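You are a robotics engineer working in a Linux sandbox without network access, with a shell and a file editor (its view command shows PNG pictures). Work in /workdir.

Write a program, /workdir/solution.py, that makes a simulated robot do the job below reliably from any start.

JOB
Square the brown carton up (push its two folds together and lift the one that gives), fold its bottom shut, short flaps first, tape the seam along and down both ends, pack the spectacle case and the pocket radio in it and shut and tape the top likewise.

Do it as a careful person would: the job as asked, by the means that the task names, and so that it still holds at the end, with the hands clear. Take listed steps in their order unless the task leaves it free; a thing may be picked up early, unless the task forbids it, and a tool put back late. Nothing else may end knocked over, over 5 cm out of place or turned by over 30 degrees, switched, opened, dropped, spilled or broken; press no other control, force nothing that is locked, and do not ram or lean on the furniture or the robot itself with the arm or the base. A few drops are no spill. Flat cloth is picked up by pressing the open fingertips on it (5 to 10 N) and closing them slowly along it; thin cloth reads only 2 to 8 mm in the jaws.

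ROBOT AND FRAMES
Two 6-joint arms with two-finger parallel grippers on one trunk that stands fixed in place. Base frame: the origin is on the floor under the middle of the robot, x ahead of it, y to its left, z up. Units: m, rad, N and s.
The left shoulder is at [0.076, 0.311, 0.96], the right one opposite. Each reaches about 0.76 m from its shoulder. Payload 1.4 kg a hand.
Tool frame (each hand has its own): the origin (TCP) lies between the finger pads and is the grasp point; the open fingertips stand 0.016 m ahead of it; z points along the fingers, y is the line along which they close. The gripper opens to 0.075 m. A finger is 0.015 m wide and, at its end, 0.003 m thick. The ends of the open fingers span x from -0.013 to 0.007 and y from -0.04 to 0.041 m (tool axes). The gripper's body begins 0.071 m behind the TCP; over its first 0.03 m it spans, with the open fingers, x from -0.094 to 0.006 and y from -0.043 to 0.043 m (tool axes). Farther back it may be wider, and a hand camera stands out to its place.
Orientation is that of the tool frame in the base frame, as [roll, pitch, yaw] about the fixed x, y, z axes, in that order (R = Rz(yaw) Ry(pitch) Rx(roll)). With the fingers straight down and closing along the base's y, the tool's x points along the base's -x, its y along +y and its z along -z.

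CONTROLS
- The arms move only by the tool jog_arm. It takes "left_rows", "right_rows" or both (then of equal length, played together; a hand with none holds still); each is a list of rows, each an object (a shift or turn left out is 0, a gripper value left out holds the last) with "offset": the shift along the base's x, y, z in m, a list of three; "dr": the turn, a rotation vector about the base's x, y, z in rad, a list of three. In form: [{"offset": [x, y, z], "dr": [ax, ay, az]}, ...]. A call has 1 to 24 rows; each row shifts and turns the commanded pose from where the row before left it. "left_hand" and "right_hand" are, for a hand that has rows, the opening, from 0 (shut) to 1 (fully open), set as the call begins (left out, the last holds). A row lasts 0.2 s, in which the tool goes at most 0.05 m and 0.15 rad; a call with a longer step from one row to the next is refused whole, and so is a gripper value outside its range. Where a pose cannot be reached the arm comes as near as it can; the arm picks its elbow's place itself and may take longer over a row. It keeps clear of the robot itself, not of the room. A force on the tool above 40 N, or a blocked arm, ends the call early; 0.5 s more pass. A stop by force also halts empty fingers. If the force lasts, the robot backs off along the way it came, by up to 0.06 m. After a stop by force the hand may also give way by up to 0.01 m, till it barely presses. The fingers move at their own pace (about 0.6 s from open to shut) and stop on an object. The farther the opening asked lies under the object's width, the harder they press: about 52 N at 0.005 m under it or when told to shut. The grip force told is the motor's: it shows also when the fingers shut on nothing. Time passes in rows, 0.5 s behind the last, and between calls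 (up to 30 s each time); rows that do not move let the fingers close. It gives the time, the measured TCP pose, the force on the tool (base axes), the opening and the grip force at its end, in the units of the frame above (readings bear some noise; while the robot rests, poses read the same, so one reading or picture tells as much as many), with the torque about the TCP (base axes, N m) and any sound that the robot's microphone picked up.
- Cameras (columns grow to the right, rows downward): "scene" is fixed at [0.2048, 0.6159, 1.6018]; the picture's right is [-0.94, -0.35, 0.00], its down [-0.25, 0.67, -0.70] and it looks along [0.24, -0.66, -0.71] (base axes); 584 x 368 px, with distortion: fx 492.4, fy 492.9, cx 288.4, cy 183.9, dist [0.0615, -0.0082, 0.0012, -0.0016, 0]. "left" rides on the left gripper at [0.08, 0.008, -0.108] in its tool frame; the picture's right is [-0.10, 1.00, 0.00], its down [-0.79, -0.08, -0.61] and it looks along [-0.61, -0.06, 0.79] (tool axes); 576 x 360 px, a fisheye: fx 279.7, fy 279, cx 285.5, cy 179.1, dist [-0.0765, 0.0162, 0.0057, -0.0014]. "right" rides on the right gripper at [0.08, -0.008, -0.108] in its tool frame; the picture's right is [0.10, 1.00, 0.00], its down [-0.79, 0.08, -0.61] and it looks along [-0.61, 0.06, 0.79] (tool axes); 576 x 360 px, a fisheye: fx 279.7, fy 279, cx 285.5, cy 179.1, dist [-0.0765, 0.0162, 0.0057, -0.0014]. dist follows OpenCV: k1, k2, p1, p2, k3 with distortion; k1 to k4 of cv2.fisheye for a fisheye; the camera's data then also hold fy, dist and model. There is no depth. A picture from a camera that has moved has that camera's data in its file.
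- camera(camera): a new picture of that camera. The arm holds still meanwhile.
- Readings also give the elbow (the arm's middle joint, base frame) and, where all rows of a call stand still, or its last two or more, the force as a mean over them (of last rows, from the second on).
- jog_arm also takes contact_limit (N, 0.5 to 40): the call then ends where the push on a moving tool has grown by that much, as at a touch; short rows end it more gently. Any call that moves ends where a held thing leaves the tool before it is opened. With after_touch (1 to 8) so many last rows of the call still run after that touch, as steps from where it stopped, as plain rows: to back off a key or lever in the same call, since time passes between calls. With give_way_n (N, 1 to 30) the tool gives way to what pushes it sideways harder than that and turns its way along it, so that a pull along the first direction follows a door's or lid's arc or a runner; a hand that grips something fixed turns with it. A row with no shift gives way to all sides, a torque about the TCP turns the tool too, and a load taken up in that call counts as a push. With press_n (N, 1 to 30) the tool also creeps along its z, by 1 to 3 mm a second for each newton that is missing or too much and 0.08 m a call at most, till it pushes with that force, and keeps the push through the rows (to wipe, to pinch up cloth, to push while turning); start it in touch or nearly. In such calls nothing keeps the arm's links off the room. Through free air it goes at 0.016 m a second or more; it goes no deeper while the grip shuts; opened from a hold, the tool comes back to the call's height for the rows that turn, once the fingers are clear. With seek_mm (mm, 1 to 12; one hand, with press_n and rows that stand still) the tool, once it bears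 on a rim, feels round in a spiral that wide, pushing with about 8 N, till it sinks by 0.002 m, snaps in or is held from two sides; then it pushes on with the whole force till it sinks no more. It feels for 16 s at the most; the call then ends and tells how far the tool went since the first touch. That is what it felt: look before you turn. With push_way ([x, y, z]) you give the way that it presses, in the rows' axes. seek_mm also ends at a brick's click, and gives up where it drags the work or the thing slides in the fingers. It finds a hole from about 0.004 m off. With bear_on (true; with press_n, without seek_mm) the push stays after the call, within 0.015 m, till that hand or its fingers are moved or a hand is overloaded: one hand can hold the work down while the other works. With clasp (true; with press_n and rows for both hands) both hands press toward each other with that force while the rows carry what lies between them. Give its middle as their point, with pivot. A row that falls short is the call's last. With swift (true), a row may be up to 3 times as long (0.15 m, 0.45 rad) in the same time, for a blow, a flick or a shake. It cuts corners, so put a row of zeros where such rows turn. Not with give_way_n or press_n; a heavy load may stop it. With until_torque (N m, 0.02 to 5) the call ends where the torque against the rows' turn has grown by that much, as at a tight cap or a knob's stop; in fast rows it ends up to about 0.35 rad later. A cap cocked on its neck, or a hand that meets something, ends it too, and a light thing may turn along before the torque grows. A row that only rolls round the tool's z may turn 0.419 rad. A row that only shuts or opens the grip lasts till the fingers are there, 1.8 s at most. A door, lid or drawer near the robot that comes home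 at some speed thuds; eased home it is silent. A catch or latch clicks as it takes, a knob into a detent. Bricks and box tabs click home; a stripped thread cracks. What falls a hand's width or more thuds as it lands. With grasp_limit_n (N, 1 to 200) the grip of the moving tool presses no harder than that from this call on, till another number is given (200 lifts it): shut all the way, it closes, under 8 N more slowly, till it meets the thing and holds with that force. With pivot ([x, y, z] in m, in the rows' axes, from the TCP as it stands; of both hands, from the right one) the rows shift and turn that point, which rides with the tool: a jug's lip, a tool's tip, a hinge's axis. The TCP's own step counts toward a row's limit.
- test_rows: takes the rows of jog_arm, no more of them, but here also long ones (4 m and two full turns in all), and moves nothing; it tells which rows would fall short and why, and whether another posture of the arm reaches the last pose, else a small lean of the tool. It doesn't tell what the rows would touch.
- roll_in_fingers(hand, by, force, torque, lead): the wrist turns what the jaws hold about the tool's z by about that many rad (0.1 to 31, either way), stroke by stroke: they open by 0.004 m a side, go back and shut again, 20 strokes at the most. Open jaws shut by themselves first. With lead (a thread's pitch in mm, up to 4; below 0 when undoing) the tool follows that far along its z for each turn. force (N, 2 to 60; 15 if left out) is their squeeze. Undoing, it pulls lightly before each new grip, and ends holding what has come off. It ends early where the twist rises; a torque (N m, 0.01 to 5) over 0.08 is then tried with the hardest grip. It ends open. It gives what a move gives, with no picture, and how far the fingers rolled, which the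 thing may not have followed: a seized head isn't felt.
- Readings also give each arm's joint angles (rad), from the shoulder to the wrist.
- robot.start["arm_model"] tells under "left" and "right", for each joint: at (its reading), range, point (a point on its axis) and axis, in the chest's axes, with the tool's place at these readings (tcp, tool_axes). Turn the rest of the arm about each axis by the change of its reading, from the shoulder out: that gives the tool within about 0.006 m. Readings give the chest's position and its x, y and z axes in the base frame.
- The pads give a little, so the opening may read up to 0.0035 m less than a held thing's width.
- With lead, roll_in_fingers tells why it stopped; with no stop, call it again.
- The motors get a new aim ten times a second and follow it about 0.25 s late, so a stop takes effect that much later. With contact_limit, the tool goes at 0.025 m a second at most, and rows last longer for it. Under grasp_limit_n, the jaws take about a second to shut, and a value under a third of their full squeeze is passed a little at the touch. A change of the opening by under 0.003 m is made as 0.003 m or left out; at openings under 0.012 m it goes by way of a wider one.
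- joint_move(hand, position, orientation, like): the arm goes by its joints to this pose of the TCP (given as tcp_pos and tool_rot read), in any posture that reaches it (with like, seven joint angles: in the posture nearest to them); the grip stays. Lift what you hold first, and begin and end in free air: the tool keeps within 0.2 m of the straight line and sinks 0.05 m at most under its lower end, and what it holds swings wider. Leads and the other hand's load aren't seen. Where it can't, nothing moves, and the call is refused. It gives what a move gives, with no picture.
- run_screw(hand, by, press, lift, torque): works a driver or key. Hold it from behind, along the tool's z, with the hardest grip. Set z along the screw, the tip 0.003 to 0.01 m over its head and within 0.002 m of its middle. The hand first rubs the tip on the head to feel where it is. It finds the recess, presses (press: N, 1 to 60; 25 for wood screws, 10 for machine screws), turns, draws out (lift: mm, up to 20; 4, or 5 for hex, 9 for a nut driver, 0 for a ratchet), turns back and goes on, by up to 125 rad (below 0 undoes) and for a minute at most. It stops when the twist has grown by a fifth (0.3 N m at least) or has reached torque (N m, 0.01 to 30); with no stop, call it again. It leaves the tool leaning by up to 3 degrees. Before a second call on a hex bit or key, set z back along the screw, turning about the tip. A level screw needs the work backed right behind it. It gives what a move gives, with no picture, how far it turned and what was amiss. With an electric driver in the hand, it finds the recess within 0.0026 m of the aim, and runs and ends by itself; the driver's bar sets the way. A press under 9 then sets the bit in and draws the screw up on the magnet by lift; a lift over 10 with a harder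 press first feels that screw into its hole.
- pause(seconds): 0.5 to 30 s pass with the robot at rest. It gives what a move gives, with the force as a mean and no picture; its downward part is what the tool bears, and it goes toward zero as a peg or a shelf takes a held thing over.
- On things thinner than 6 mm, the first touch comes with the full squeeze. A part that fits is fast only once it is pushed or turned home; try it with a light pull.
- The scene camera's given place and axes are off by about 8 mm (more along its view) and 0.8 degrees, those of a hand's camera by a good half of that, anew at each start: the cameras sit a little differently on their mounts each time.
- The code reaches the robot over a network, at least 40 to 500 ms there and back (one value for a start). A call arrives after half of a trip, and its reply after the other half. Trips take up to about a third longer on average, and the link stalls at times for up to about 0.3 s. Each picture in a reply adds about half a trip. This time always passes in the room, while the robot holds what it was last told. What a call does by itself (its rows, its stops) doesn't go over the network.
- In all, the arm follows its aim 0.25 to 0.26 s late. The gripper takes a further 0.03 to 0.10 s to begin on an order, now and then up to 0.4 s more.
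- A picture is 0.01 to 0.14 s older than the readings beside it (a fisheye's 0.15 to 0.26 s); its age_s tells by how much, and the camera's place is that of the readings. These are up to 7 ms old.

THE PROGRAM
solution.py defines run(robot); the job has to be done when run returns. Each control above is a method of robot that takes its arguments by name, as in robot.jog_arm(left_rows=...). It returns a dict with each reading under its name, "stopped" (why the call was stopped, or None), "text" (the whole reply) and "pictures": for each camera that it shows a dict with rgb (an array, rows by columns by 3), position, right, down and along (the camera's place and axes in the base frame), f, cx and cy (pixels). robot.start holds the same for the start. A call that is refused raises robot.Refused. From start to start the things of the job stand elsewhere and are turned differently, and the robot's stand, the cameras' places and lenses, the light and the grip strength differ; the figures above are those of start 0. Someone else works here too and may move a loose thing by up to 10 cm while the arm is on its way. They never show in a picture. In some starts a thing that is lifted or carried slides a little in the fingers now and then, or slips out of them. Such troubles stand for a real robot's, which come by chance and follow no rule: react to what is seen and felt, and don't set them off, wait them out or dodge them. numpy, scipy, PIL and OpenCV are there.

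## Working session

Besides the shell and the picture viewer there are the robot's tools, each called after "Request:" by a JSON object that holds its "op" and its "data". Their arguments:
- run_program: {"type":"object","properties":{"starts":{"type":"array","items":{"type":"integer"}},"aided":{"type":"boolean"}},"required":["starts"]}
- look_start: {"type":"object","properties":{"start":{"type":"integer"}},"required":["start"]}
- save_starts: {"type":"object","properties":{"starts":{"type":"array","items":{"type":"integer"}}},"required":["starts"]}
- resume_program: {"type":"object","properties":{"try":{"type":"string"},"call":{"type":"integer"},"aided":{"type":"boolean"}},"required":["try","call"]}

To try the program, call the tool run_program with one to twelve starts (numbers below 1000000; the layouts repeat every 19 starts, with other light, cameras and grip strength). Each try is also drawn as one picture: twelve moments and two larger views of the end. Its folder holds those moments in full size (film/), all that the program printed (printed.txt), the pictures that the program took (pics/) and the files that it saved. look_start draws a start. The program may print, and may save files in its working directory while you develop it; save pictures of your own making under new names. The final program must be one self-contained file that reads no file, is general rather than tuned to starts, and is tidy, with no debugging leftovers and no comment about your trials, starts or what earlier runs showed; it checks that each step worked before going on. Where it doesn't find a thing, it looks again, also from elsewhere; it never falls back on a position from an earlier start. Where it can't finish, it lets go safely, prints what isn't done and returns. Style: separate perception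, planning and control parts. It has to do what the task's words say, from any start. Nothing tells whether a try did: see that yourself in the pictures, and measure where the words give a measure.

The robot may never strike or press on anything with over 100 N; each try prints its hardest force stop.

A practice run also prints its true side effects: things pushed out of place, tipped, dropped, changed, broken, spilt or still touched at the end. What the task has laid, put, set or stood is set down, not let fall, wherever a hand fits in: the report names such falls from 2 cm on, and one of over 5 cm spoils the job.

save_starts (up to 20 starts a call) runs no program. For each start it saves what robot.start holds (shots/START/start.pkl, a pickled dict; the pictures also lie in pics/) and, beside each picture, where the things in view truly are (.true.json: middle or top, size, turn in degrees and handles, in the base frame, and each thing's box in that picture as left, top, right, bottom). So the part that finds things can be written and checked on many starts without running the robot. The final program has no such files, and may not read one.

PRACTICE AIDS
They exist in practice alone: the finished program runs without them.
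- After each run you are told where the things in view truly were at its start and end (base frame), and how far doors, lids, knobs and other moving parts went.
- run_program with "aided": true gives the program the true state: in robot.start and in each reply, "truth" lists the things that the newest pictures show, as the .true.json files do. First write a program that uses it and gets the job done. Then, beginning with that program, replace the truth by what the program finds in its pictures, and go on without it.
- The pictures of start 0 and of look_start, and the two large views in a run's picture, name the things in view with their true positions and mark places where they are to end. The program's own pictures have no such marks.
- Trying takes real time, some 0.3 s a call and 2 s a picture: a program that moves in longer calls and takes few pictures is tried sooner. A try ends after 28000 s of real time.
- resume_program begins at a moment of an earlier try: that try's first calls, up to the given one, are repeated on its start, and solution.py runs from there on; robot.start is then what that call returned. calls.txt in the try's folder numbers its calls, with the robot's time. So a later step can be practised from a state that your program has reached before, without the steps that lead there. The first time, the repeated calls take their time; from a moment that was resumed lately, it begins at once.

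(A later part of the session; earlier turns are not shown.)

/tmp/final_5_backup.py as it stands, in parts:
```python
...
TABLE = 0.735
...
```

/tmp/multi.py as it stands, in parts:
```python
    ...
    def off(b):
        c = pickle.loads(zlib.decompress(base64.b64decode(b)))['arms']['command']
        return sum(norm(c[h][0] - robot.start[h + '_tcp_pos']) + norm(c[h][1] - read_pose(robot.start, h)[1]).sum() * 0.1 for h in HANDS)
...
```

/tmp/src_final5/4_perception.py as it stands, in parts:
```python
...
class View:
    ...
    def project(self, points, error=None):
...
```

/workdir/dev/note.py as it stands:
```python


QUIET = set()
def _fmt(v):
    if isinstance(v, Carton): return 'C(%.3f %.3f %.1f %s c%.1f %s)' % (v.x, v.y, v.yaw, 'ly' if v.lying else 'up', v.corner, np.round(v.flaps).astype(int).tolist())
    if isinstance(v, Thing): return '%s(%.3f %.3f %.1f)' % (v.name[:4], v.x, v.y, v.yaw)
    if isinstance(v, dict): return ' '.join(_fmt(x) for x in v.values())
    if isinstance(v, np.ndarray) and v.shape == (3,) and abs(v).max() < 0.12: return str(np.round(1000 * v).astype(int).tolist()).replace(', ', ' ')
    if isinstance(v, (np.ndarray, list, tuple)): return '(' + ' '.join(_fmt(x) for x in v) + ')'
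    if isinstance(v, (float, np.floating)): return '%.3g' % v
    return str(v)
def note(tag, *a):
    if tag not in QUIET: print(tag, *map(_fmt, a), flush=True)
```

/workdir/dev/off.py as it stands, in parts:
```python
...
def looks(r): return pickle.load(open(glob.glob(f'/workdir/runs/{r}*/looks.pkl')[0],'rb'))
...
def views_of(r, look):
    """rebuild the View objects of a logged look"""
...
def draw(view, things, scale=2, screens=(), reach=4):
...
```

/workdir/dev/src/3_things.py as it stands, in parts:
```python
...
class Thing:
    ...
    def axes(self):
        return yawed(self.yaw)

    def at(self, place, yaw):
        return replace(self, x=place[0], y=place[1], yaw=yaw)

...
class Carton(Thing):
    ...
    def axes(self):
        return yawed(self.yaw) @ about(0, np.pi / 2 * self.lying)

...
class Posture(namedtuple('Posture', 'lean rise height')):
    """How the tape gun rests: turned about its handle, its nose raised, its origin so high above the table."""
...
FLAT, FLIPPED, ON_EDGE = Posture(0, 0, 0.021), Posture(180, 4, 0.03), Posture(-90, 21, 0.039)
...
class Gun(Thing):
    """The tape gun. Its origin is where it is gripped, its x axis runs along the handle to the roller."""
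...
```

Request:
{"op": "resume_program", "data": {"try": "131_start1044", "call": 230, "aided": true}}

```text
start 1044: the program ran to its end; ended at 492 s after 44 calls; force stops 0; side effects: none; picture: runs/150_start1044/film.png
truly, at the start (base frame, m): brown carton middle [0.462, -0.156, 0.737], turned -77.0 degrees; spectacle case middle [0.451, 0.243, 0.757], turned -69.0 degrees; brown carton inside top [0.424, -0.165, 0.813], turned -77.0 degrees; pocket radio middle [0.477, 0.166, 0.77], turned 17.0 degrees; brown carton front bottom flap middle [0.381, -0.175, 0.737], turned to 0.0 degrees (shut 90.0, open 0.0); brown carton left bottom flap middle [0.377, -0.14, 0.743], turned to 0.0 degrees (shut 90.0, open 0.0); brown carton back bottom flap middle [0.413, -0.321, 0.746], turned to 0.0 degrees (shut 90.0, open 0.0); brown carton left wall middle [0.455, -0.122, 0.743], turned to 2.0 degrees (shut 90.0, open 0.0); brown carton back wall middle [0.495, -0.303, 0.746], turned to 178.0 degrees (shut 90.0, open 0.0); brown carton left top flap middle [0.533, -0.105, 0.743], turned to 0.0 degrees (shut 90.0, open 0.0); brown carton front top flap middle [0.544, -0.138, 0.737], turned to 0.0 degrees (shut 90.0, open 0.0); brown carton back top flap middle [0.577, -0.284, 0.746], turned to 0.0 degrees (shut 90.0, open 0.0); lost property tray middle [0.464, 0.205, 0.742], turned -71.0 degrees
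truly, at the end (base frame, m): brown carton middle [0.431, -0.163, 0.856], turned -30.0 degrees; spectacle case middle [0.451, 0.243, 0.757], turned -69.0 degrees; brown carton inside top [0.469, -0.097, 0.896], turned -30.0 degrees; pocket radio middle [0.477, 0.166, 0.77], turned 17.0 degrees; brown carton back bottom flap middle [0.498, -0.059, 0.926], turned to 50.7 degrees (shut 90.0, open 0.0); brown carton front bottom flap middle [0.446, -0.137, 0.925], turned to 52.6 degrees (shut 90.0, open 0.0); brown carton left bottom flap middle [0.407, -0.063, 0.896], turned to 94.0 degrees (shut 90.0, open 0.0); brown carton right bottom flap middle [0.537, -0.134, 0.892], turned to 99.3 degrees (shut 90.0, open 0.0); red tape gun middle [0.58, -0.479, 0.762], turned 177.0 degrees; brown carton back wall middle [0.513, -0.033, 0.856], turned to 92.6 degrees (shut 90.0, open 0.0); brown carton left wall middle [0.375, -0.042, 0.856], turned to 87.4 degrees (shut 90.0, open 0.0); brown carton right wall middle [0.569, -0.154, 0.856], turned to 87.4 degrees (shut 90.0, open 0.0); brown carton left top flap middle [0.376, -0.043, 0.777], turned to 1.2 degrees (shut 90.0, open 0.0); brown carton front top flap middle [0.431, -0.163, 0.773], turned to 0.9 degrees (shut 90.0, open 0.0); brown carton right top flap middle [0.569, -0.154, 0.777], turned to -0.0 degrees (shut 90.0, open 0.0); lost property tray middle [0.464, 0.205, 0.742], turned -71.0 degrees
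truly, parts that move: brown carton front bottom flap turns from 90 (shut) to 0 (open) degrees: 0 at the start, 0 to 52.6 on the way, 52.6 at the end; brown carton left bottom flap turns from 90 (shut) to 0 (open) degrees: 0 at the start, 0 to 94 on the way, 94 at the end; brown carton back bottom flap turns from 90 (shut) to 0 (open) degrees: 0 at the start, 0 to 50.7 on the way, 50.7 at the end; brown carton left wall turns from 90 (shut) to 0 (open) degrees: 2 at the start, 2 to 87.4 on the way, 87.4 at the end; brown carton back wall turns from 90 (shut) to 0 (open) degrees: 178 at the start, 92.6 to 178 on the way, 92.6 at the end; brown carton left top flap turns from 90 (shut) to 0 (open) degrees: 0 at the start, 0 to 1.2 on the way, 1.2 at the end; brown carton front top flap turns from 90 (shut) to 0 (open) degrees: 0 at the start, 0 to 0.9 on the way, 0.9 at the end; brown carton back top flap turns from 90 (shut) to 0 (open) degrees: 0 at the start, 0 to 0.4 on the way, 0.4 at the end
#230 taping the b DROP share 0.82 of 40 at [ 0.64 -0.32  1.17] x [-0.16  0.18 -0.97] z [-0.82 -0.57  0.03]
  #245 heard thud
{'name': 'red tape gun', 'centre': [0.58, -0.479, 0.762], 'size': [0.307, 0.125, 0.058], 'yaw': 177.0, 'tilt': 176, 'foot_top_z': [0.722, 0.803], 'handles': [[0.672, -0.501, 0.756]]}
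end #274 t=491 cpu=5
```

Request:
{"op": "resume_program", "data": {"try": "128_start1034", "call": 236, "aided": true}}

```text
start 1034: the program ran to its end; ended at 413 s after 43 calls; force stops 0; side effects: none; picture: runs/151_start1034/film.png
truly, at the start (base frame, m): brown carton middle [0.479, 0.015, 0.737], turned -93.0 degrees; spectacle case middle [0.58, 0.296, 0.757], turned -105.0 degrees; brown carton inside top [0.44, 0.017, 0.813], turned -93.0 degrees; pocket radio middle [0.556, 0.218, 0.77], turned -19.0 degrees; red tape gun middle [0.519, -0.489, 0.764], turned -15.0 degrees; brown carton right bottom flap middle [0.391, -0.166, 0.739], turned to -0.0 degrees (shut 90.0, open 0.0); brown carton back bottom flap middle [0.389, -0.131, 0.746], turned to 0.0 degrees (shut 90.0, open 0.0); brown carton right wall middle [0.471, -0.17, 0.739], turned to 2.0 degrees (shut 90.0, open 0.0); brown carton back wall middle [0.473, -0.135, 0.746], turned to 178.0 degrees (shut 90.0, open 0.0); brown carton back top flap middle [0.556, -0.138, 0.746], turned to 0.0 degrees (shut 90.0, open 0.0)
truly, at the end (base frame, m): brown carton middle [0.423, -0.171, 0.856], turned -30.0 degrees; spectacle case middle [0.58, 0.296, 0.757], turned -105.0 degrees; brown carton inside top [0.461, -0.104, 0.896], turned -30.0 degrees; pocket radio middle [0.556, 0.218, 0.77], turned -19.0 degrees; brown carton back bottom flap middle [0.49, -0.067, 0.926], turned to 51.7 degrees (shut 90.0, open 0.0); brown carton front bottom flap middle [0.438, -0.145, 0.926], turned to 52.1 degrees (shut 90.0, open 0.0); brown carton left bottom flap middle [0.399, -0.07, 0.894], turned to 96.9 degrees (shut 90.0, open 0.0); red tape gun middle [0.7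, -0.334, 0.784], turned 136.0 degrees; brown carton right bottom flap middle [0.529, -0.141, 0.895], turned to 94.4 degrees (shut 90.0, open 0.0); brown carton back wall middle [0.505, -0.041, 0.856], turned to 92.6 degrees (shut 90.0, open 0.0); brown carton right wall middle [0.561, -0.161, 0.856], turned to 87.4 degrees (shut 90.0, open 0.0); brown carton left wall middle [0.367, -0.05, 0.856], turned to 87.4 degrees (shut 90.0, open 0.0); brown carton right top flap middle [0.561, -0.161, 0.777], turned to -0.0 degrees (shut 90.0, open 0.0); brown carton back top flap middle [0.505, -0.041, 0.773], turned to 0.7 degrees (shut 90.0, open 0.0); brown carton left top flap middle [0.367, -0.05, 0.777], turned to 0.0 degrees (shut 90.0, open 0.0); brown carton front top flap middle [0.423, -0.17, 0.773], turned to 0.8 degrees (shut 90.0, open 0.0)
truly, parts that move: brown carton right bottom flap turns from 90 (shut) to 0 (open) degrees: -0 at the start, -0 to 94.4 on the way, 94.4 at the end; brown carton back bottom flap turns from 90 (shut) to 0 (open) degrees: 0 at the start, 0 to 51.7 on the way, 51.7 at the end; brown carton right wall turns from 90 (shut) to 0 (open) degrees: 2 at the start, 2 to 87.4 on the way, 87.4 at the end; brown carton back wall turns from 90 (shut) to 0 (open) degrees: 178 at the start, 92.6 to 178 on the way, 92.6 at the end; brown carton back top flap turns from 90 (shut) to 0 (open) degrees: 0 at the start, 0 to 0.7 on the way, 0.7 at the end; brown carton front bottom flap turns from 90 (shut) to 0 (open) degrees: 52.1 at the start, 52.1 to 52.1 on the way, 52.1 at the end; brown carton left bottom flap turns from 90 (shut) to 0 (open) degrees: 96.9 at the start, 96.9 to 96.9 on the way, 96.9 at the end; brown carton left wall turns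 from 90 (shut) to 0 (open) degrees: 87.4 at the start, 87.4 to 87.4 on the way, 87.4 at the end
#236 taping the b DROP share 0.82 of 34 at [ 0.64 -0.27  1.18] x [-0.12  0.1  -0.99] z [-0.73 -0.69  0.02]
  #250 heard thud
{'name': 'red tape gun', 'centre': [0.7, -0.334, 0.784], 'size': [0.307, 0.125, 0.058], 'yaw': 136.0, 'tilt': 90, 'foot_top_z': [0.671, 0.898], 'handles': [[0.767, -0.398, 0.767]]}
end #279 t=412 cpu=5
```

```bash
cd /workdir; cat > /tmp/t4.py <<'E'
exec(open('/workdir/dev/off.py').read())
def true_gun(t):
    z = t['centre'][2]
    P = FLAT if t['tilt'] < 20 else FLIPPED if t['tilt'] > 160 else ON_EDGE if z < 0.8 else Posture(-90, -49, 0.155)
    g = Gun(0, 0, t['yaw'], P); c = np.array(t['centre']) - g.axes @ [0.075, 0.018, 0.008]
    return g.at(c, t['yaw']), c[2] - TABLE
if __name__ == '__main__':
    rows = []
    for r, ks in (('150', (0, 2, 4)), ('151', (0, 2, 4)), ('147', (1, 2, 4))):
        L = [l for l in looks(r) if l['name'] in ('seek', 'tape gun') and l['call'] > 250]; t = [l['truth']['red tape gun'] for l in L if 'red tape gun' in l['truth']][-1]; g, h = true_gun(t); print(r, g, h, len(L))
        rows.append(np.hstack([draw(views_of(r, L[k])[0][1], [g], 1, reach=0) for k in ks]))
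    cv2.imwrite('/tmp/m.png', np.vstack(rows))
E
python /tmp/t4.py
```

```text
150 Gun(x=np.float64(0.654330009041911), y=np.float64(-0.5009201729359375), yaw=177.0, posture=Posture(lean=180, rise=4, height=0.03)) 0.0297487768712692 5
151 Gun(x=np.float64(0.760564573710341), y=np.float64(-0.3813652202549186), yaw=136.0, posture=Posture(lean=-90, rise=21, height=0.039)) 0.038926851461052125 5
147 Gun(x=np.float64(0.7117520185933491), y=np.float64(-0.3318771521726473), yaw=88.0, posture=Posture(lean=-90, rise=-49, height=0.155)) 0.155412281038537 20
```

View /tmp/m.png

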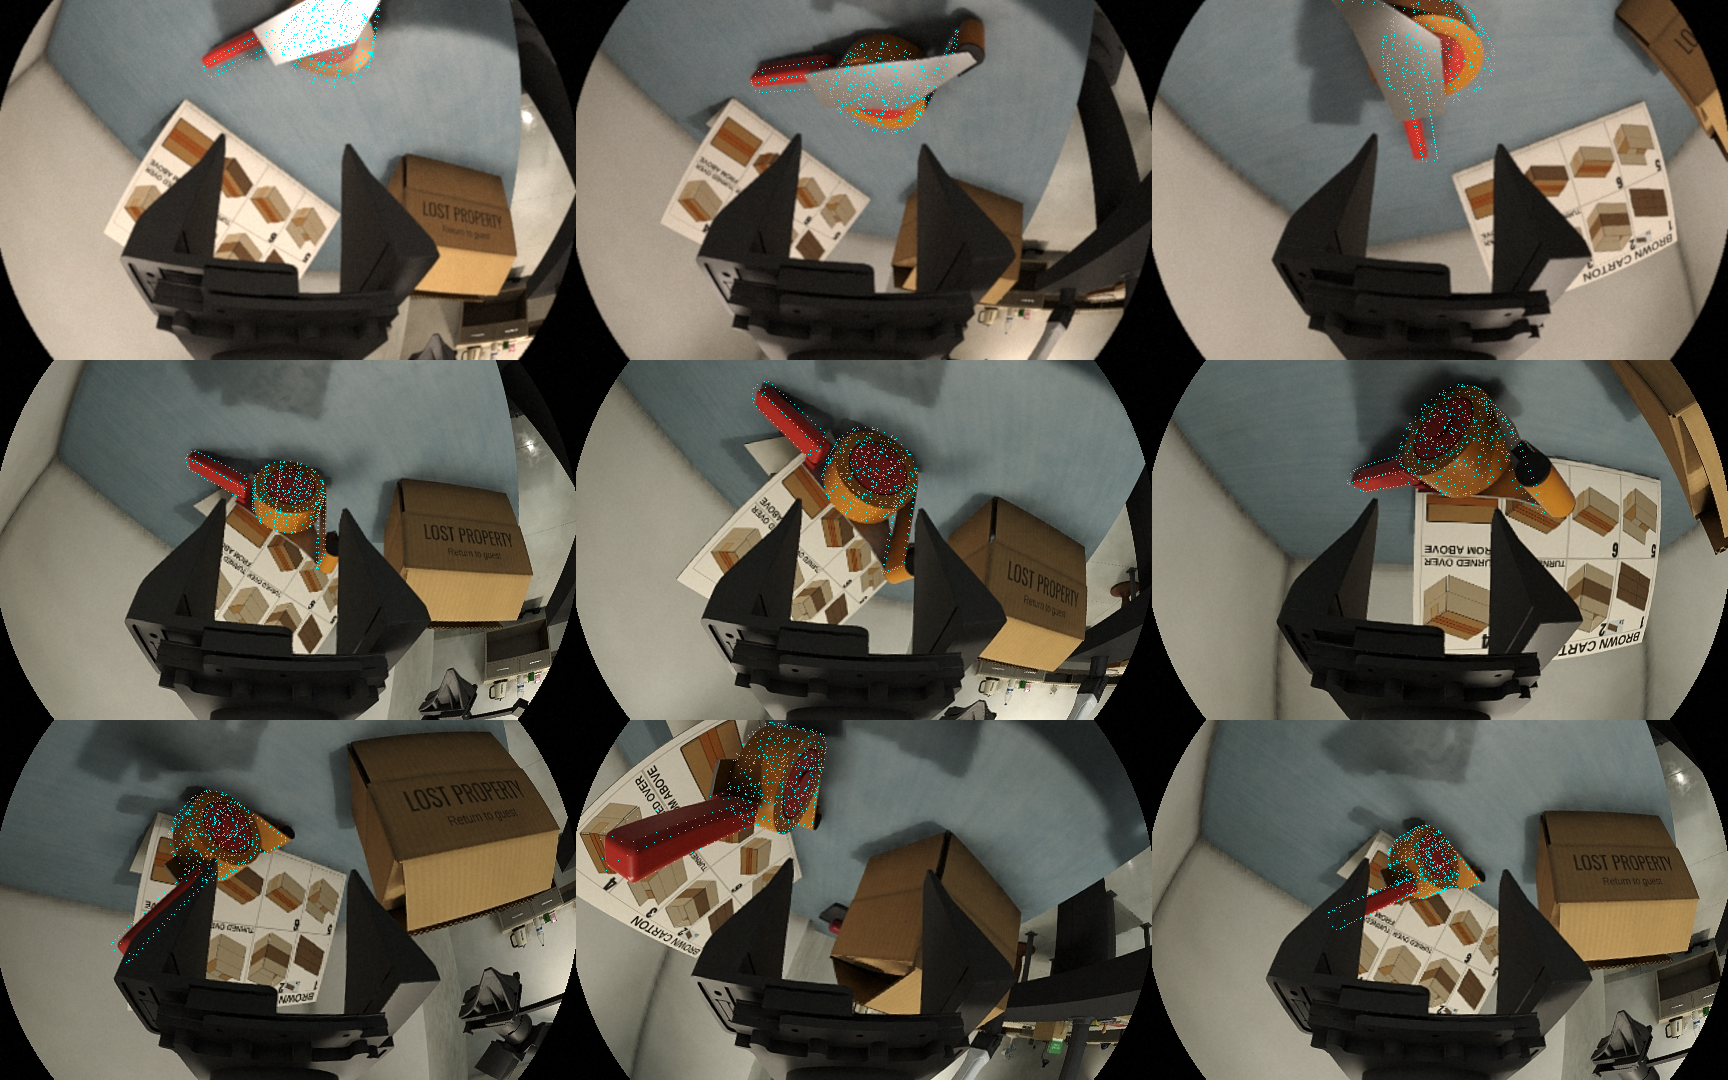

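```bash
cd /workdir; sed -n '/    def shade/,/^    def /p' dev/src/4_perception.py | head -30; grep -n "'bright'\|'paper'\|'worktop'" dev/src/4_perception.py; sed -n '/^def core_of/,/^def /p' dev/src/4_perception.py; cat > /tmp/t5.py <<'E'
__name__ = 'x'; exec(open('/tmp/t4.py').read())
L = [l for l in looks('150') if l['name'] == 'seek']; g = true_gun([l['truth']['red tape gun'] for l in L if 'red tape gun' in l['truth']][-1])[0]
xs, ys = np.meshgrid(np.arange(-0.1, 0.26, 0.0005), np.arange(0.1, -0.07, -0.0005)); rows = []
for k in (2, 3, 4):
    v = views_of('150', L[k])[0][1]
    P = v.project(np.stack([xs, ys, 0 * xs - 0.02], -1) @ g.axes.T + g.centre).astype(np.float32)
    I = cv2.remap(v.lens['rgb'][..., ::-1].copy(), P[..., 0], P[..., 1], cv2.INTER_LINEAR)
    for x in np.arange(-0.1, 0.26, 0.05): cv2.line(I, (int((x + .1) * 2000), 0), (int((x + .1) * 2000), 999), (0, 255, 0))
    for y in (0, 0.05, -0.05): cv2.line(I, (0, int((.1 - y) * 2000)), (999, int((.1 - y) * 2000)), (0, 255, 255 * (y == 0)))
    rows.append(I)
cv2.imwrite('/tmp/m.png', cv2.resize(np.hstack(rows[1:]), None, fx=0.8, fy=0.8))
E
python /tmp/t5.py
```

```text
    def shade(self, colour, pixels):
        return sample(self.colours[colour], pixels)

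    def hits(self, points, boxes, share=np.inf):
39:        self.colours = {'red': is_red, 'blue': with_inlays(blue, paper), 'brown': brown, 'paper': paper,
40:                        'table': table, 'worktop': table + brown, 'dark': grey * ramp(light, -0.1, -0.4),
43:                        'bright': np.maximum(ramp(warmth, 0.4, 0.85), is_red)}
236:    cover = sum(view.shade('worktop', view.project(points)).mean(1) for view in views)
def core_of(thing):
    """The boxes that give the thing's shape when they are padded by its rounding."""
    return [Box(box.centre, box.axes, box.half - thing.rounding) for box in thing.parts()]


def edge_marks(boxes):
```

```bash
cd /workdir; ls dev; wc -l dev/src/* dev/final_5.py solution.py; ls runs | tail -5
```

```text
at.py
build.sh
c1.py
c2.py
c3.py
c4.py
c5.py
c6.py
dry.py
dry.sh
e1.py
e10.py
e11.py
e12.py
e13.py
e14.py
e15.py
e16.py
e17.py
e18.py
e19.py
e2.py
e20.py
e21.py
e22.py
e23.py
e24.py
e25.py
e26.py
e27.py
e3.py
e4.py
e5.py
e6.py
e7.py
e8.py
e9.py
ed.py
ends.py
fake.py
final_1.py
final_2.py
final_3.py
final_4.py
final_5.py
go.sh
h_at.py
h_drop.py
h_drop2.py
h_gdrop.py
h_gsee.py
h_lay.py
h_lead.py
h_peek.py
h_roll.py
h_sq.py
h_tilt.py
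h_trace.py
h_x1.py
h_x2.py
hook.py
lay.py
lay2.py
lay3.py
layouts.pkl
lib0.py
lib1.py
lib2.py
lib3.py
lib4.py
lib5.py
lib6.py
lint.py
mk.sh
mklay.py
mont.py
multi.py
note.py
off.py
plan.py
q1.py
q2.py
q3.py
q4.py
q5.py
q6.py
q7.py
r1.py
r2.py
s1.py
s2.py
s3.py
s4.py
show.py
sim.py
simr.py
src
src_final5
survey.py
t0.py
t1.py
t2.py
tails.py
tru.py
   147 dev/src/1_geometry.py
   105 dev/src/2_robot.py
   373 dev/src/3_things.py
   349 dev/src/4_perception.py
   880 dev/src/5_planning.py
   296 dev/src/6_control.py
   596 dev/src/7_skills.py
   254 dev/src/8_job.py
  2887 dev/final_5.py
  3181 solution.py
  9068 total
147_start1034
148_start1065
149_start1044
150_start1044
151_start1034
```

```bash
cd /workdir; diff -r dev/src_final5 dev/src | head -700
```

```text
diff -r dev/src_final5/3_things.py dev/src/3_things.py
60c60
<         """The other states that the thing may be in after it has slipped out of the fingers here."""
---
>         """The other states that the thing may be in if it has fallen over here."""
259a260,271
> class Posture(namedtuple('Posture', 'lean rise height')):
>     """How the tape gun rests: turned about its handle, its nose raised, its origin so high above the table."""
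> 
>     @property
>     def axes(self):
>         return about(1, -np.radians(self.rise)) @ about(0, np.radians(self.lean))
> 
> 
> FLAT, FLIPPED, ON_EDGE = Posture(0, 0, 0.021), Posture(180, 4, 0.03), Posture(-90, 21, 0.039)
> 
> 
> @dataclass(frozen=True)
261c273,275
<     """The tape gun on its side. Its origin is where it is gripped, its x axis runs along the handle to the roller."""
---
>     """The tape gun. Its origin is where it is gripped, its x axis runs along the handle to the roller."""
>     posture: Posture = FLAT
> 
264c278
<     HEIGHT, WEIGHT, SQUEEZE = 0.021, 5.0, 200
---
>     WEIGHT, SQUEEZE = 5.0, 200
267c281,282
<     MASS_CENTRE, HUB, roaming = np.array([0.085, 0.018, 0.008]), ROLL, (0.15, 0.15, 180)
---
>     MASS_CENTRE, roaming = np.array([0.085, 0.018, 0.008]), (0.15, 0.15, 180)
>     CROWN = np.array([0.092, 0.023, 0.035])
273c288,296
<         return self.place + (TABLE + self.HEIGHT) * UP
---
>         return self.place + (TABLE + self.posture.height) * UP
> 
>     @property
>     def axes(self):
>         return yawed(self.yaw) @ self.posture.axes
> 
>     @property
>     def HUB(self):
>         return self.posture.axes @ self.ROLL
292,295c315,319
<         top = self.ROLL + (TABLE + self.HEIGHT + 0.026) * UP
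<         circle = np.array([heading(a) for a in range(0, 360, 30)])
<         handle = lattice(np.linspace(-0.072, 0.036, 8), (-0.005, 0.005), TABLE + self.HEIGHT + 0.018)
<         return [(np.vstack([handle, top + 0.022 * circle]), 'red'), (top + 0.044 * circle, 'brown')]
---
>         top, circle = self.ROLL + 0.026 * UP, np.array([heading(a) for a in range(0, 360, 30)])
>         red = lattice(np.linspace(-0.072, 0.036, 8), (-0.005, 0.005), 0.018)
>         red, brown = np.vstack([red, top + 0.022 * circle]), top + 0.044 * circle
>         return [(points @ self.posture.axes.T + self.centre[2] * UP, colour)
>                 for points, colour in ((red, 'red'), (brown, 'brown'))]
diff -r dev/src_final5/5_planning.py dev/src/5_planning.py
3a4,6
> FEASIBLE = 0.15
> 
> 
488a492,496
>     def unwound(self, thing):
>         """The thing with its yaw counted from the middle of the right wrist's range."""
>         middle = bearing(self.axes[:, 1]) % 360 - 110
>         return thing.at(thing.place, middle + wrap(thing.yaw - middle))
> 
507a516,517
> REVERSED_CARRYINGS = [Grasp(Gun, np.array([ahead, 0, 0]), tool(0, tilt, 180))
>                       for ahead, tilt in ((0.015, 12), (0, 0), (-0.018, -15))]
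688,690c698,717
<     """The first grasp that takes the tape gun with ease at each of these places, else the easiest."""
<     boxes = world.surroundings(Gun.name)
<     return max(CARRYINGS, key=lambda grasp: round(min(grasp.skewed('right', gun, boxes)[1] for gun in guns), 2))
---
>     """The first grasp that takes the tape gun with ease at each of these places, else the easiest; and how easily."""
>     boxes, found = world.surroundings(Gun.name), []
>     for grasps in (CARRYINGS, REVERSED_CARRYINGS):
>         found += [(grasp, round(min(grasp.skewed('right', gun, boxes)[1] for gun in guns), 2)) for grasp in grasps]
>         best = max(found, key=lambda pair: pair[1])
>         if best[1] > FEASIBLE:
>             break
>     return best
> 
> 
> def reaching_place(gun, world):
>     """The nearest place, clear of the other things, at which the tape gun can be taken as it is turned."""
>     boxes, body = world.obstacles(Gun.name), Gun.own_spheres()[:, :3]
> 
>     def rate(there):
>         way = np.array([body @ on.axes.T + on.centre for on in (gun.toward(there, share) for share in (0.6, 0.8, 1))])
>         clear = min(box_distance(way, boxes).min() / 0.06, (there.x - world.front - 0.02) / 0.04, (there.y + 0.7) / 0.05)
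>         return min(taking_ease('right', CARRYINGS + REVERSED_CARRYINGS, there, boxes).max(), clear, 1) - there.apart(gun)
> 
>     return best_place(gun, rate, [0.48, -0.52, gun.yaw], [0.04, 0.05, 0])
777,778c804,816
< def drawing_for(item, carton, boxes):
<     """The hand, and its aim as a function of the share of the way, for a fingertip that draws an item to its berth."""
---
> def drawing(hands, start, goal, scenes):
>     """The best hand, and its aim as a function of the share of the way, for a fingertip that draws a thing along.
> 
>     The scenes are the boxes round it at the start and at the goal.
>     """
>     shares, ups = (0, 0, 0, 1, 1, 1), (0.14, 0.07, 0.004, 0.004, 0.07, 0.14)
>     points = [start + share * (goal - start) + up * UP for share, up in zip(shares, ups)]
>     found = {hand: attitude(hand, points, shares, [scenes[share] for share in shares]) for hand in hands}
>     hand = max(hands, key=lambda hand: found[hand][1])
>     return hand, lambda share: Aim(start + share * (goal - start), found[hand][0](share))
> 
> 
> def drawing_to_berth(item, carton, boxes):
782,786c820,825
<     stations = ((0, 0.14), (0, 0.07), (0, 0.004), (1, 0.004), (1, 0.07), (1, 0.14))
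<     points, shares = [start + share * (goal - start) + up * UP for share, up in stations], [at[0] for at in stations]
<     found = {hand: attitude(hand, points, shares, [boxes + carton.parts()] * len(points)) for hand in HANDS}
<     hand = max(HANDS, key=lambda hand: found[hand][1])
<     return hand, lambda share: Aim(start + share * (goal - start), found[hand][0](share))
---
>     return drawing(HANDS, start, goal, [boxes + carton.parts()] * 2)
> 
> 
> def drawing_gun(gun, target, boxes):
>     start, goal = (there.centre + there.axes @ Gun.CROWN for there in (gun, target))
>     return drawing(['right'], start, goal, [boxes + there.parts() for there in (gun, target)])
diff -r dev/src_final5/7_skills.py dev/src/7_skills.py
56c56
<         nearer = 'left' if thing.y > -0.2 or carton.holds(thing) else 'right'
---
>         nearer = 'left' if name != Gun.name and (thing.y > -0.2 or carton.holds(thing)) else 'right'
381a382,392
>     def gun_in_reach(self):
>         """Finds the tape gun, and draws it nearer if no grasp takes it where it lies. Gives it."""
>         for _ in range(3):
>             gun = self.check(Gun.name)
>             if carrying_for([gun], self.world)[1] > FEASIBLE:
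>                 return gun
>             target = reaching_place(gun, self.world)
>             self.draw(*drawing_gun(gun, target, self.world.obstacles(Gun.name)), 7)
>             self.world.put(target, gun, gun.toward(target, 0.5))
>         raise Trouble('the tape gun stays out of reach')
> 
386,388c397,399
<         carrying = carrying_for([self.check(Gun.name), *places], self.world)
<         gun = self.take('right', carrying, 0.03)
<         target, start = plan(gun, carrying), self.arms.aim['right']
---
>         carrying = carrying_for([self.gun_in_reach(), *places], self.world)[0]
>         gun = carrying.unwound(self.take('right', carrying, 0.03))
>         target, start = carrying.unwound(plan(gun, carrying)), self.arms.aim['right']
452,454c463,464
<     def draw_to_berth(self, item):
<         """Draws an item that lies in the carton to its berth under a fingertip."""
<         hand, aim = drawing_for(item, self.world.carton, self.world.surroundings(item.name))
---
>     def draw(self, hand, aim, force):
>         """Draws a thing along under a fingertip that bears on it with a force."""
460c470,472
<             self.arms.track(lambda _: {hand: aim(share).moved(ZERO, -4 * UP)}, range(2), 0.008, UP)
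---
>             bearing_on = aim(share).moved(ZERO, -force * UP).bearable(hand, 0.09)
>             self.arms.track(lambda _: {hand: bearing_on}, range(2), 0.008, UP)
>             note('draw', share, self.arms.point(hand) - bearing_on.point, bearing_on.force[2], bearing_on.axes[:, 2])
462d473
<         self.world.put(item, *item.fallen())
diff -r dev/src_final5/8_job.py dev/src/8_job.py
108a109,114
>     def retrieve_gun(self):
>         """Finds the tape gun if it has fallen, and lays it ready anew if it cannot be taken for taping."""
>         gun = self.check(Gun.name) if self.world.otherwise[Gun.name] else self.world.things[Gun.name]
>         if TAPING.skewed('right', gun, self.world.obstacles(Gun.name))[1] < FEASIBLE:
>             self.park_gun()
> 
111a118,119
>             if not self.arms.load['right']:
>                 self.retrieve_gun()
170c178,179
<             self.draw_to_berth(item)
---
>             self.draw(*drawing_to_berth(item, self.world.carton, self.world.surroundings(name)), 4)
>             self.world.put(item, *item.fallen())
```

```bash
cd /workdir; cp dev/final_5.py solution.py; sed -n 1,110p dev/src/3_things.py; sed -n 255,373p dev/src/3_things.py
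```

```text
# ======================================================================================================================
# The things' models
# ======================================================================================================================
CARD = 0.0033
HALF_LENGTH, HALF_WIDTH, HALF_HEIGHT, FLAP = 0.11, 0.075, 0.0456, 0.0764
END, SIDE, RIM = HALF_LENGTH + CARD, HALF_WIDTH + CARD, HALF_HEIGHT + CARD
LEFT, RIGHT, NEAR, FAR = range(4)
OUTWARD = np.array([(-1.0, 0, 0), (1.0, 0, 0), (0, -1.0, 0), (0, 1.0, 0)])
HINGE_HEIGHT = np.array([0.0416, 0.0416, HALF_HEIGHT, HALF_HEIGHT])


@dataclass(frozen=True)
class Thing:
    """Something on the table. It is made of boxes (`parts`) with rounded edges and shows in one `colour`.

    `leeway` is how far each of its parameters may be off, `roaming` how far round its place it is sought. `probes` are
    points in its own level frame, each set with the colour that it shows; `HUB` is the middle of the most striking.
    `PLAIN` is about the share of its outline that shows in its colour.
    """
    x: float
    y: float
    yaw: float

    HUB, PLAIN, rounding = ZERO, 1.0, 0.0
    leeway, roaming = (0.05, 0.05, 20.0), (0.12, 0.12, 35)

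    @property
    def place(self):
        return np.array([self.x, self.y, 0.0])

    @property
    def along(self):
        return heading(self.yaw)

    @property
    def across(self):
        return heading(self.yaw + 90)

    @property
    def axes(self):
        return yawed(self.yaw)

    def at(self, place, yaw):
        return replace(self, x=place[0], y=place[1], yaw=yaw)

    def toward(self, other, share):
        return self.at(self.place + share * (other.place - self.place), self.yaw + share * (other.yaw - self.yaw))

    def apart(self, other):
        """How far the other lies from this one, a degree of turn counting as two millimetres."""
        return np.hypot(norm(other.place - self.place), 0.002 * (other.yaw - self.yaw))

    def varied(self, by):
        return replace(self, x=self.x + by[0], y=self.y + by[1], yaw=self.yaw + by[2])

    def hull(self):
        return self.parts()

    def fallen(self):
        """The other states that the thing may be in if it has fallen over here."""
        return ()


def lattice(xs, ys, z):
    return np.array([(x, y, z) for x in xs for y in ys])


def ring(half_x, half_y, z):
    return np.vstack([lattice(np.linspace(-half_x, half_x, 7), (-half_y, half_y), z),
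                      lattice((-half_x, half_x), np.linspace(-half_y, half_y, 6)[1:-1], z)])


@dataclass(frozen=True)
class Carton(Thing):
    """The carton, standing or lying on a long wall with one mouth toward the robot.

    Its x axis runs along it to the right, its z axis out of the upper (or near) mouth. `corner` is the angle between
    its walls, `flaps` are the angles by which the flaps of that mouth are folded in, `shut` tells of the other mouth.
    """
    lying: bool = True
    corner: float = 90.0
    flaps: tuple = (0.0, 0.0, 0.0, 0.0)
    shut: bool = False

    name, colour = 'carton', 'brown'

    @property
    def leeway(self):
        corner = 0.1 if self.shut else 12.0 if self.lying and self.corner > 6 else 2.0
        return (0.05, 0.05, 20.0, corner) + (1.0 if self.lying else 10.0,) * 4

    def varied(self, by):
        return replace(super().varied(by), corner=self.corner + by[3], flaps=tuple(np.add(self.flaps, by[4:])))

    def probes(self):
        corners = lattice((-0.85, 0, 0.85), (-0.88, 0, 0.88), 0)
        return [(np.vstack([b.centre + corners * b.half @ b.axes.T for b in self.at(ZERO, 0).parts()]), 'brown')]

    @property
    def axes(self):
        return yawed(self.yaw) @ about(0, np.pi / 2 * self.lying)

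    @property
    def depth(self):
        """From the middle to the lower (or far) end."""
        return RIM if self.shut else HALF_HEIGHT + FLAP

    @property
    def centre(self):
        standing = CARD + HALF_WIDTH * sin(self.corner) if self.lying else self.depth
        drawings = on_face(columns, (0.055, 0.07, 0.16, 0.175))
        beside = [lattice(np.linspace(-0.2, 0.2, 11), [-0.015], TABLE), lattice((-0.23, 0.23), (0, 0.04, 0.08), TABLE)]
        return [(np.vstack(margin), 'paper'), (drawings, 'brown'), (np.vstack(beside), 'worktop')]


class Posture(namedtuple('Posture', 'lean rise height')):
    """How the tape gun rests: turned about its handle, its nose raised, its origin so high above the table."""

    @property
    def axes(self):
        return about(1, -np.radians(self.rise)) @ about(0, np.radians(self.lean))


FLAT, FLIPPED, ON_EDGE = Posture(0, 0, 0.021), Posture(180, 4, 0.03), Posture(-90, 21, 0.039)


@dataclass(frozen=True)
class Gun(Thing):
    """The tape gun. Its origin is where it is gripped, its x axis runs along the handle to the roller."""
    posture: Posture = FLAT

    name, colour, rounding, width = 'tape gun', 'warm', 0.001, 0.022

    WEIGHT, SQUEEZE = 5.0, 200
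    ROLL, ROLL_RADIUS = np.array([0.111, 0.027, 0.009]), 0.053
    ROLLER, ROLLER_RADIUS = np.array([0.216, -0.032, 0.008]), 0.012
    MASS_CENTRE, roaming = np.array([0.085, 0.018, 0.008]), (0.15, 0.15, 180)
    CROWN = np.array([0.092, 0.023, 0.035])
    HANDLE = span((-0.079, -0.011, -0.007), (0.043, 0.011, 0.023))
    RUN = Box(np.array([0.184, 0.003, 0.008]), yawed(-62), np.array([0.054, 0.0012, 0.024]))

    @property
    def centre(self):
        return self.place + (TABLE + self.posture.height) * UP

    @property
    def axes(self):
        return yawed(self.yaw) @ self.posture.axes

    @property
    def HUB(self):
        return self.posture.axes @ self.ROLL

    @classmethod
    def own_parts(cls):
        """The handle, the tape's run to the roller, and the roll as a twelve-sided prism."""
        half = np.array([cls.ROLL_RADIUS * 0.983, cls.ROLL_RADIUS * 0.263 + 0.002, 0.026])
        return [cls.HANDLE, cls.RUN] + [Box(cls.ROLL, yawed(a), half) for a in range(0, 180, 30)]

    @classmethod
    def own_spheres(cls):
        spheres = [(x, 0, z, 0.014) for x in (-0.068, -0.035, 0, 0.035) for z in (-0.004, 0.02)]
        spheres += [(*(cls.ROLL + 0.028 * heading(a)), 0.031) for a in range(0, 360, 60)]
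        nose = ((0.216, -0.032), (0.193, -0.012), (0.17, -0.002))
        return np.array(spheres + [(x, y, z, 0.013) for x, y in nose for z in (-0.009, 0.025)])

    def parts(self):
        return placed(self.own_parts(), self.centre, self.axes)

    def probes(self):
        top, circle = self.ROLL + 0.026 * UP, np.array([heading(a) for a in range(0, 360, 30)])
        red = lattice(np.linspace(-0.072, 0.036, 8), (-0.005, 0.005), 0.018)
        red, brown = np.vstack([red, top + 0.022 * circle]), top + 0.044 * circle
        return [(points @ self.posture.axes.T + self.centre[2] * UP, colour)
                for points, colour in ((red, 'red'), (brown, 'brown'))]

    def hull(self):
        body = [self.HANDLE, Box(self.ROLL, np.eye(3), np.array([0.05, 0.05, 0.029])),
                span((0.14, -0.044, -0.021), (0.228, 0.01, 0.035))]
        return placed(body, self.centre, self.axes)


class Held:
    """A kind of thing between fingers that close along its y axis. It can slide there, and pivot about that axis."""
    colour, PLAIN, leeway = 'bright', 0.88, (0.01, 0.004, 0.008, 1.5, 10.0, 1.5)

    def __init__(self, kind, centre, axes):
        self.kind, self.centre, self.axes, self.rounding = kind, centre, axes, kind.rounding

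    def varied(self, by):
        return Held(self.kind, self.centre + self.axes @ by[:3], self.axes @ turned(np.radians(by[3:])))

    def parts(self):
        return placed(self.kind.own_parts(), self.centre, self.axes)


class World:
    """What is known of the table: the things on it by name, its front and left edges, and the places to be kept free.

    After a move that may have failed, a thing has other states in which it may be, until it is seen again.
    """

    def __init__(self):
        self.things, self.otherwise, self.front, self.left, self.reserved = {}, {}, None, None, []

    @property
    def carton(self):
        return self.things[Carton.name]

    @property
    def items(self):
        return [thing for thing in self.things.values() if isinstance(thing, Item)]

    def put(self, thing, *otherwise):
        self.things[thing.name], self.otherwise[thing.name] = thing, otherwise

    def without(self, *names):
        world = copy(self)
        world.things = {name: thing for name, thing in self.things.items() if name not in names}
        return world

    def obstacles(self, *without):
        return [box for thing in self.without(*without).things.values() for box in thing.hull()]

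    def surroundings(self, *without):
        """All obstacles but the carton."""
        return self.obstacles(Carton.name, *without)
```

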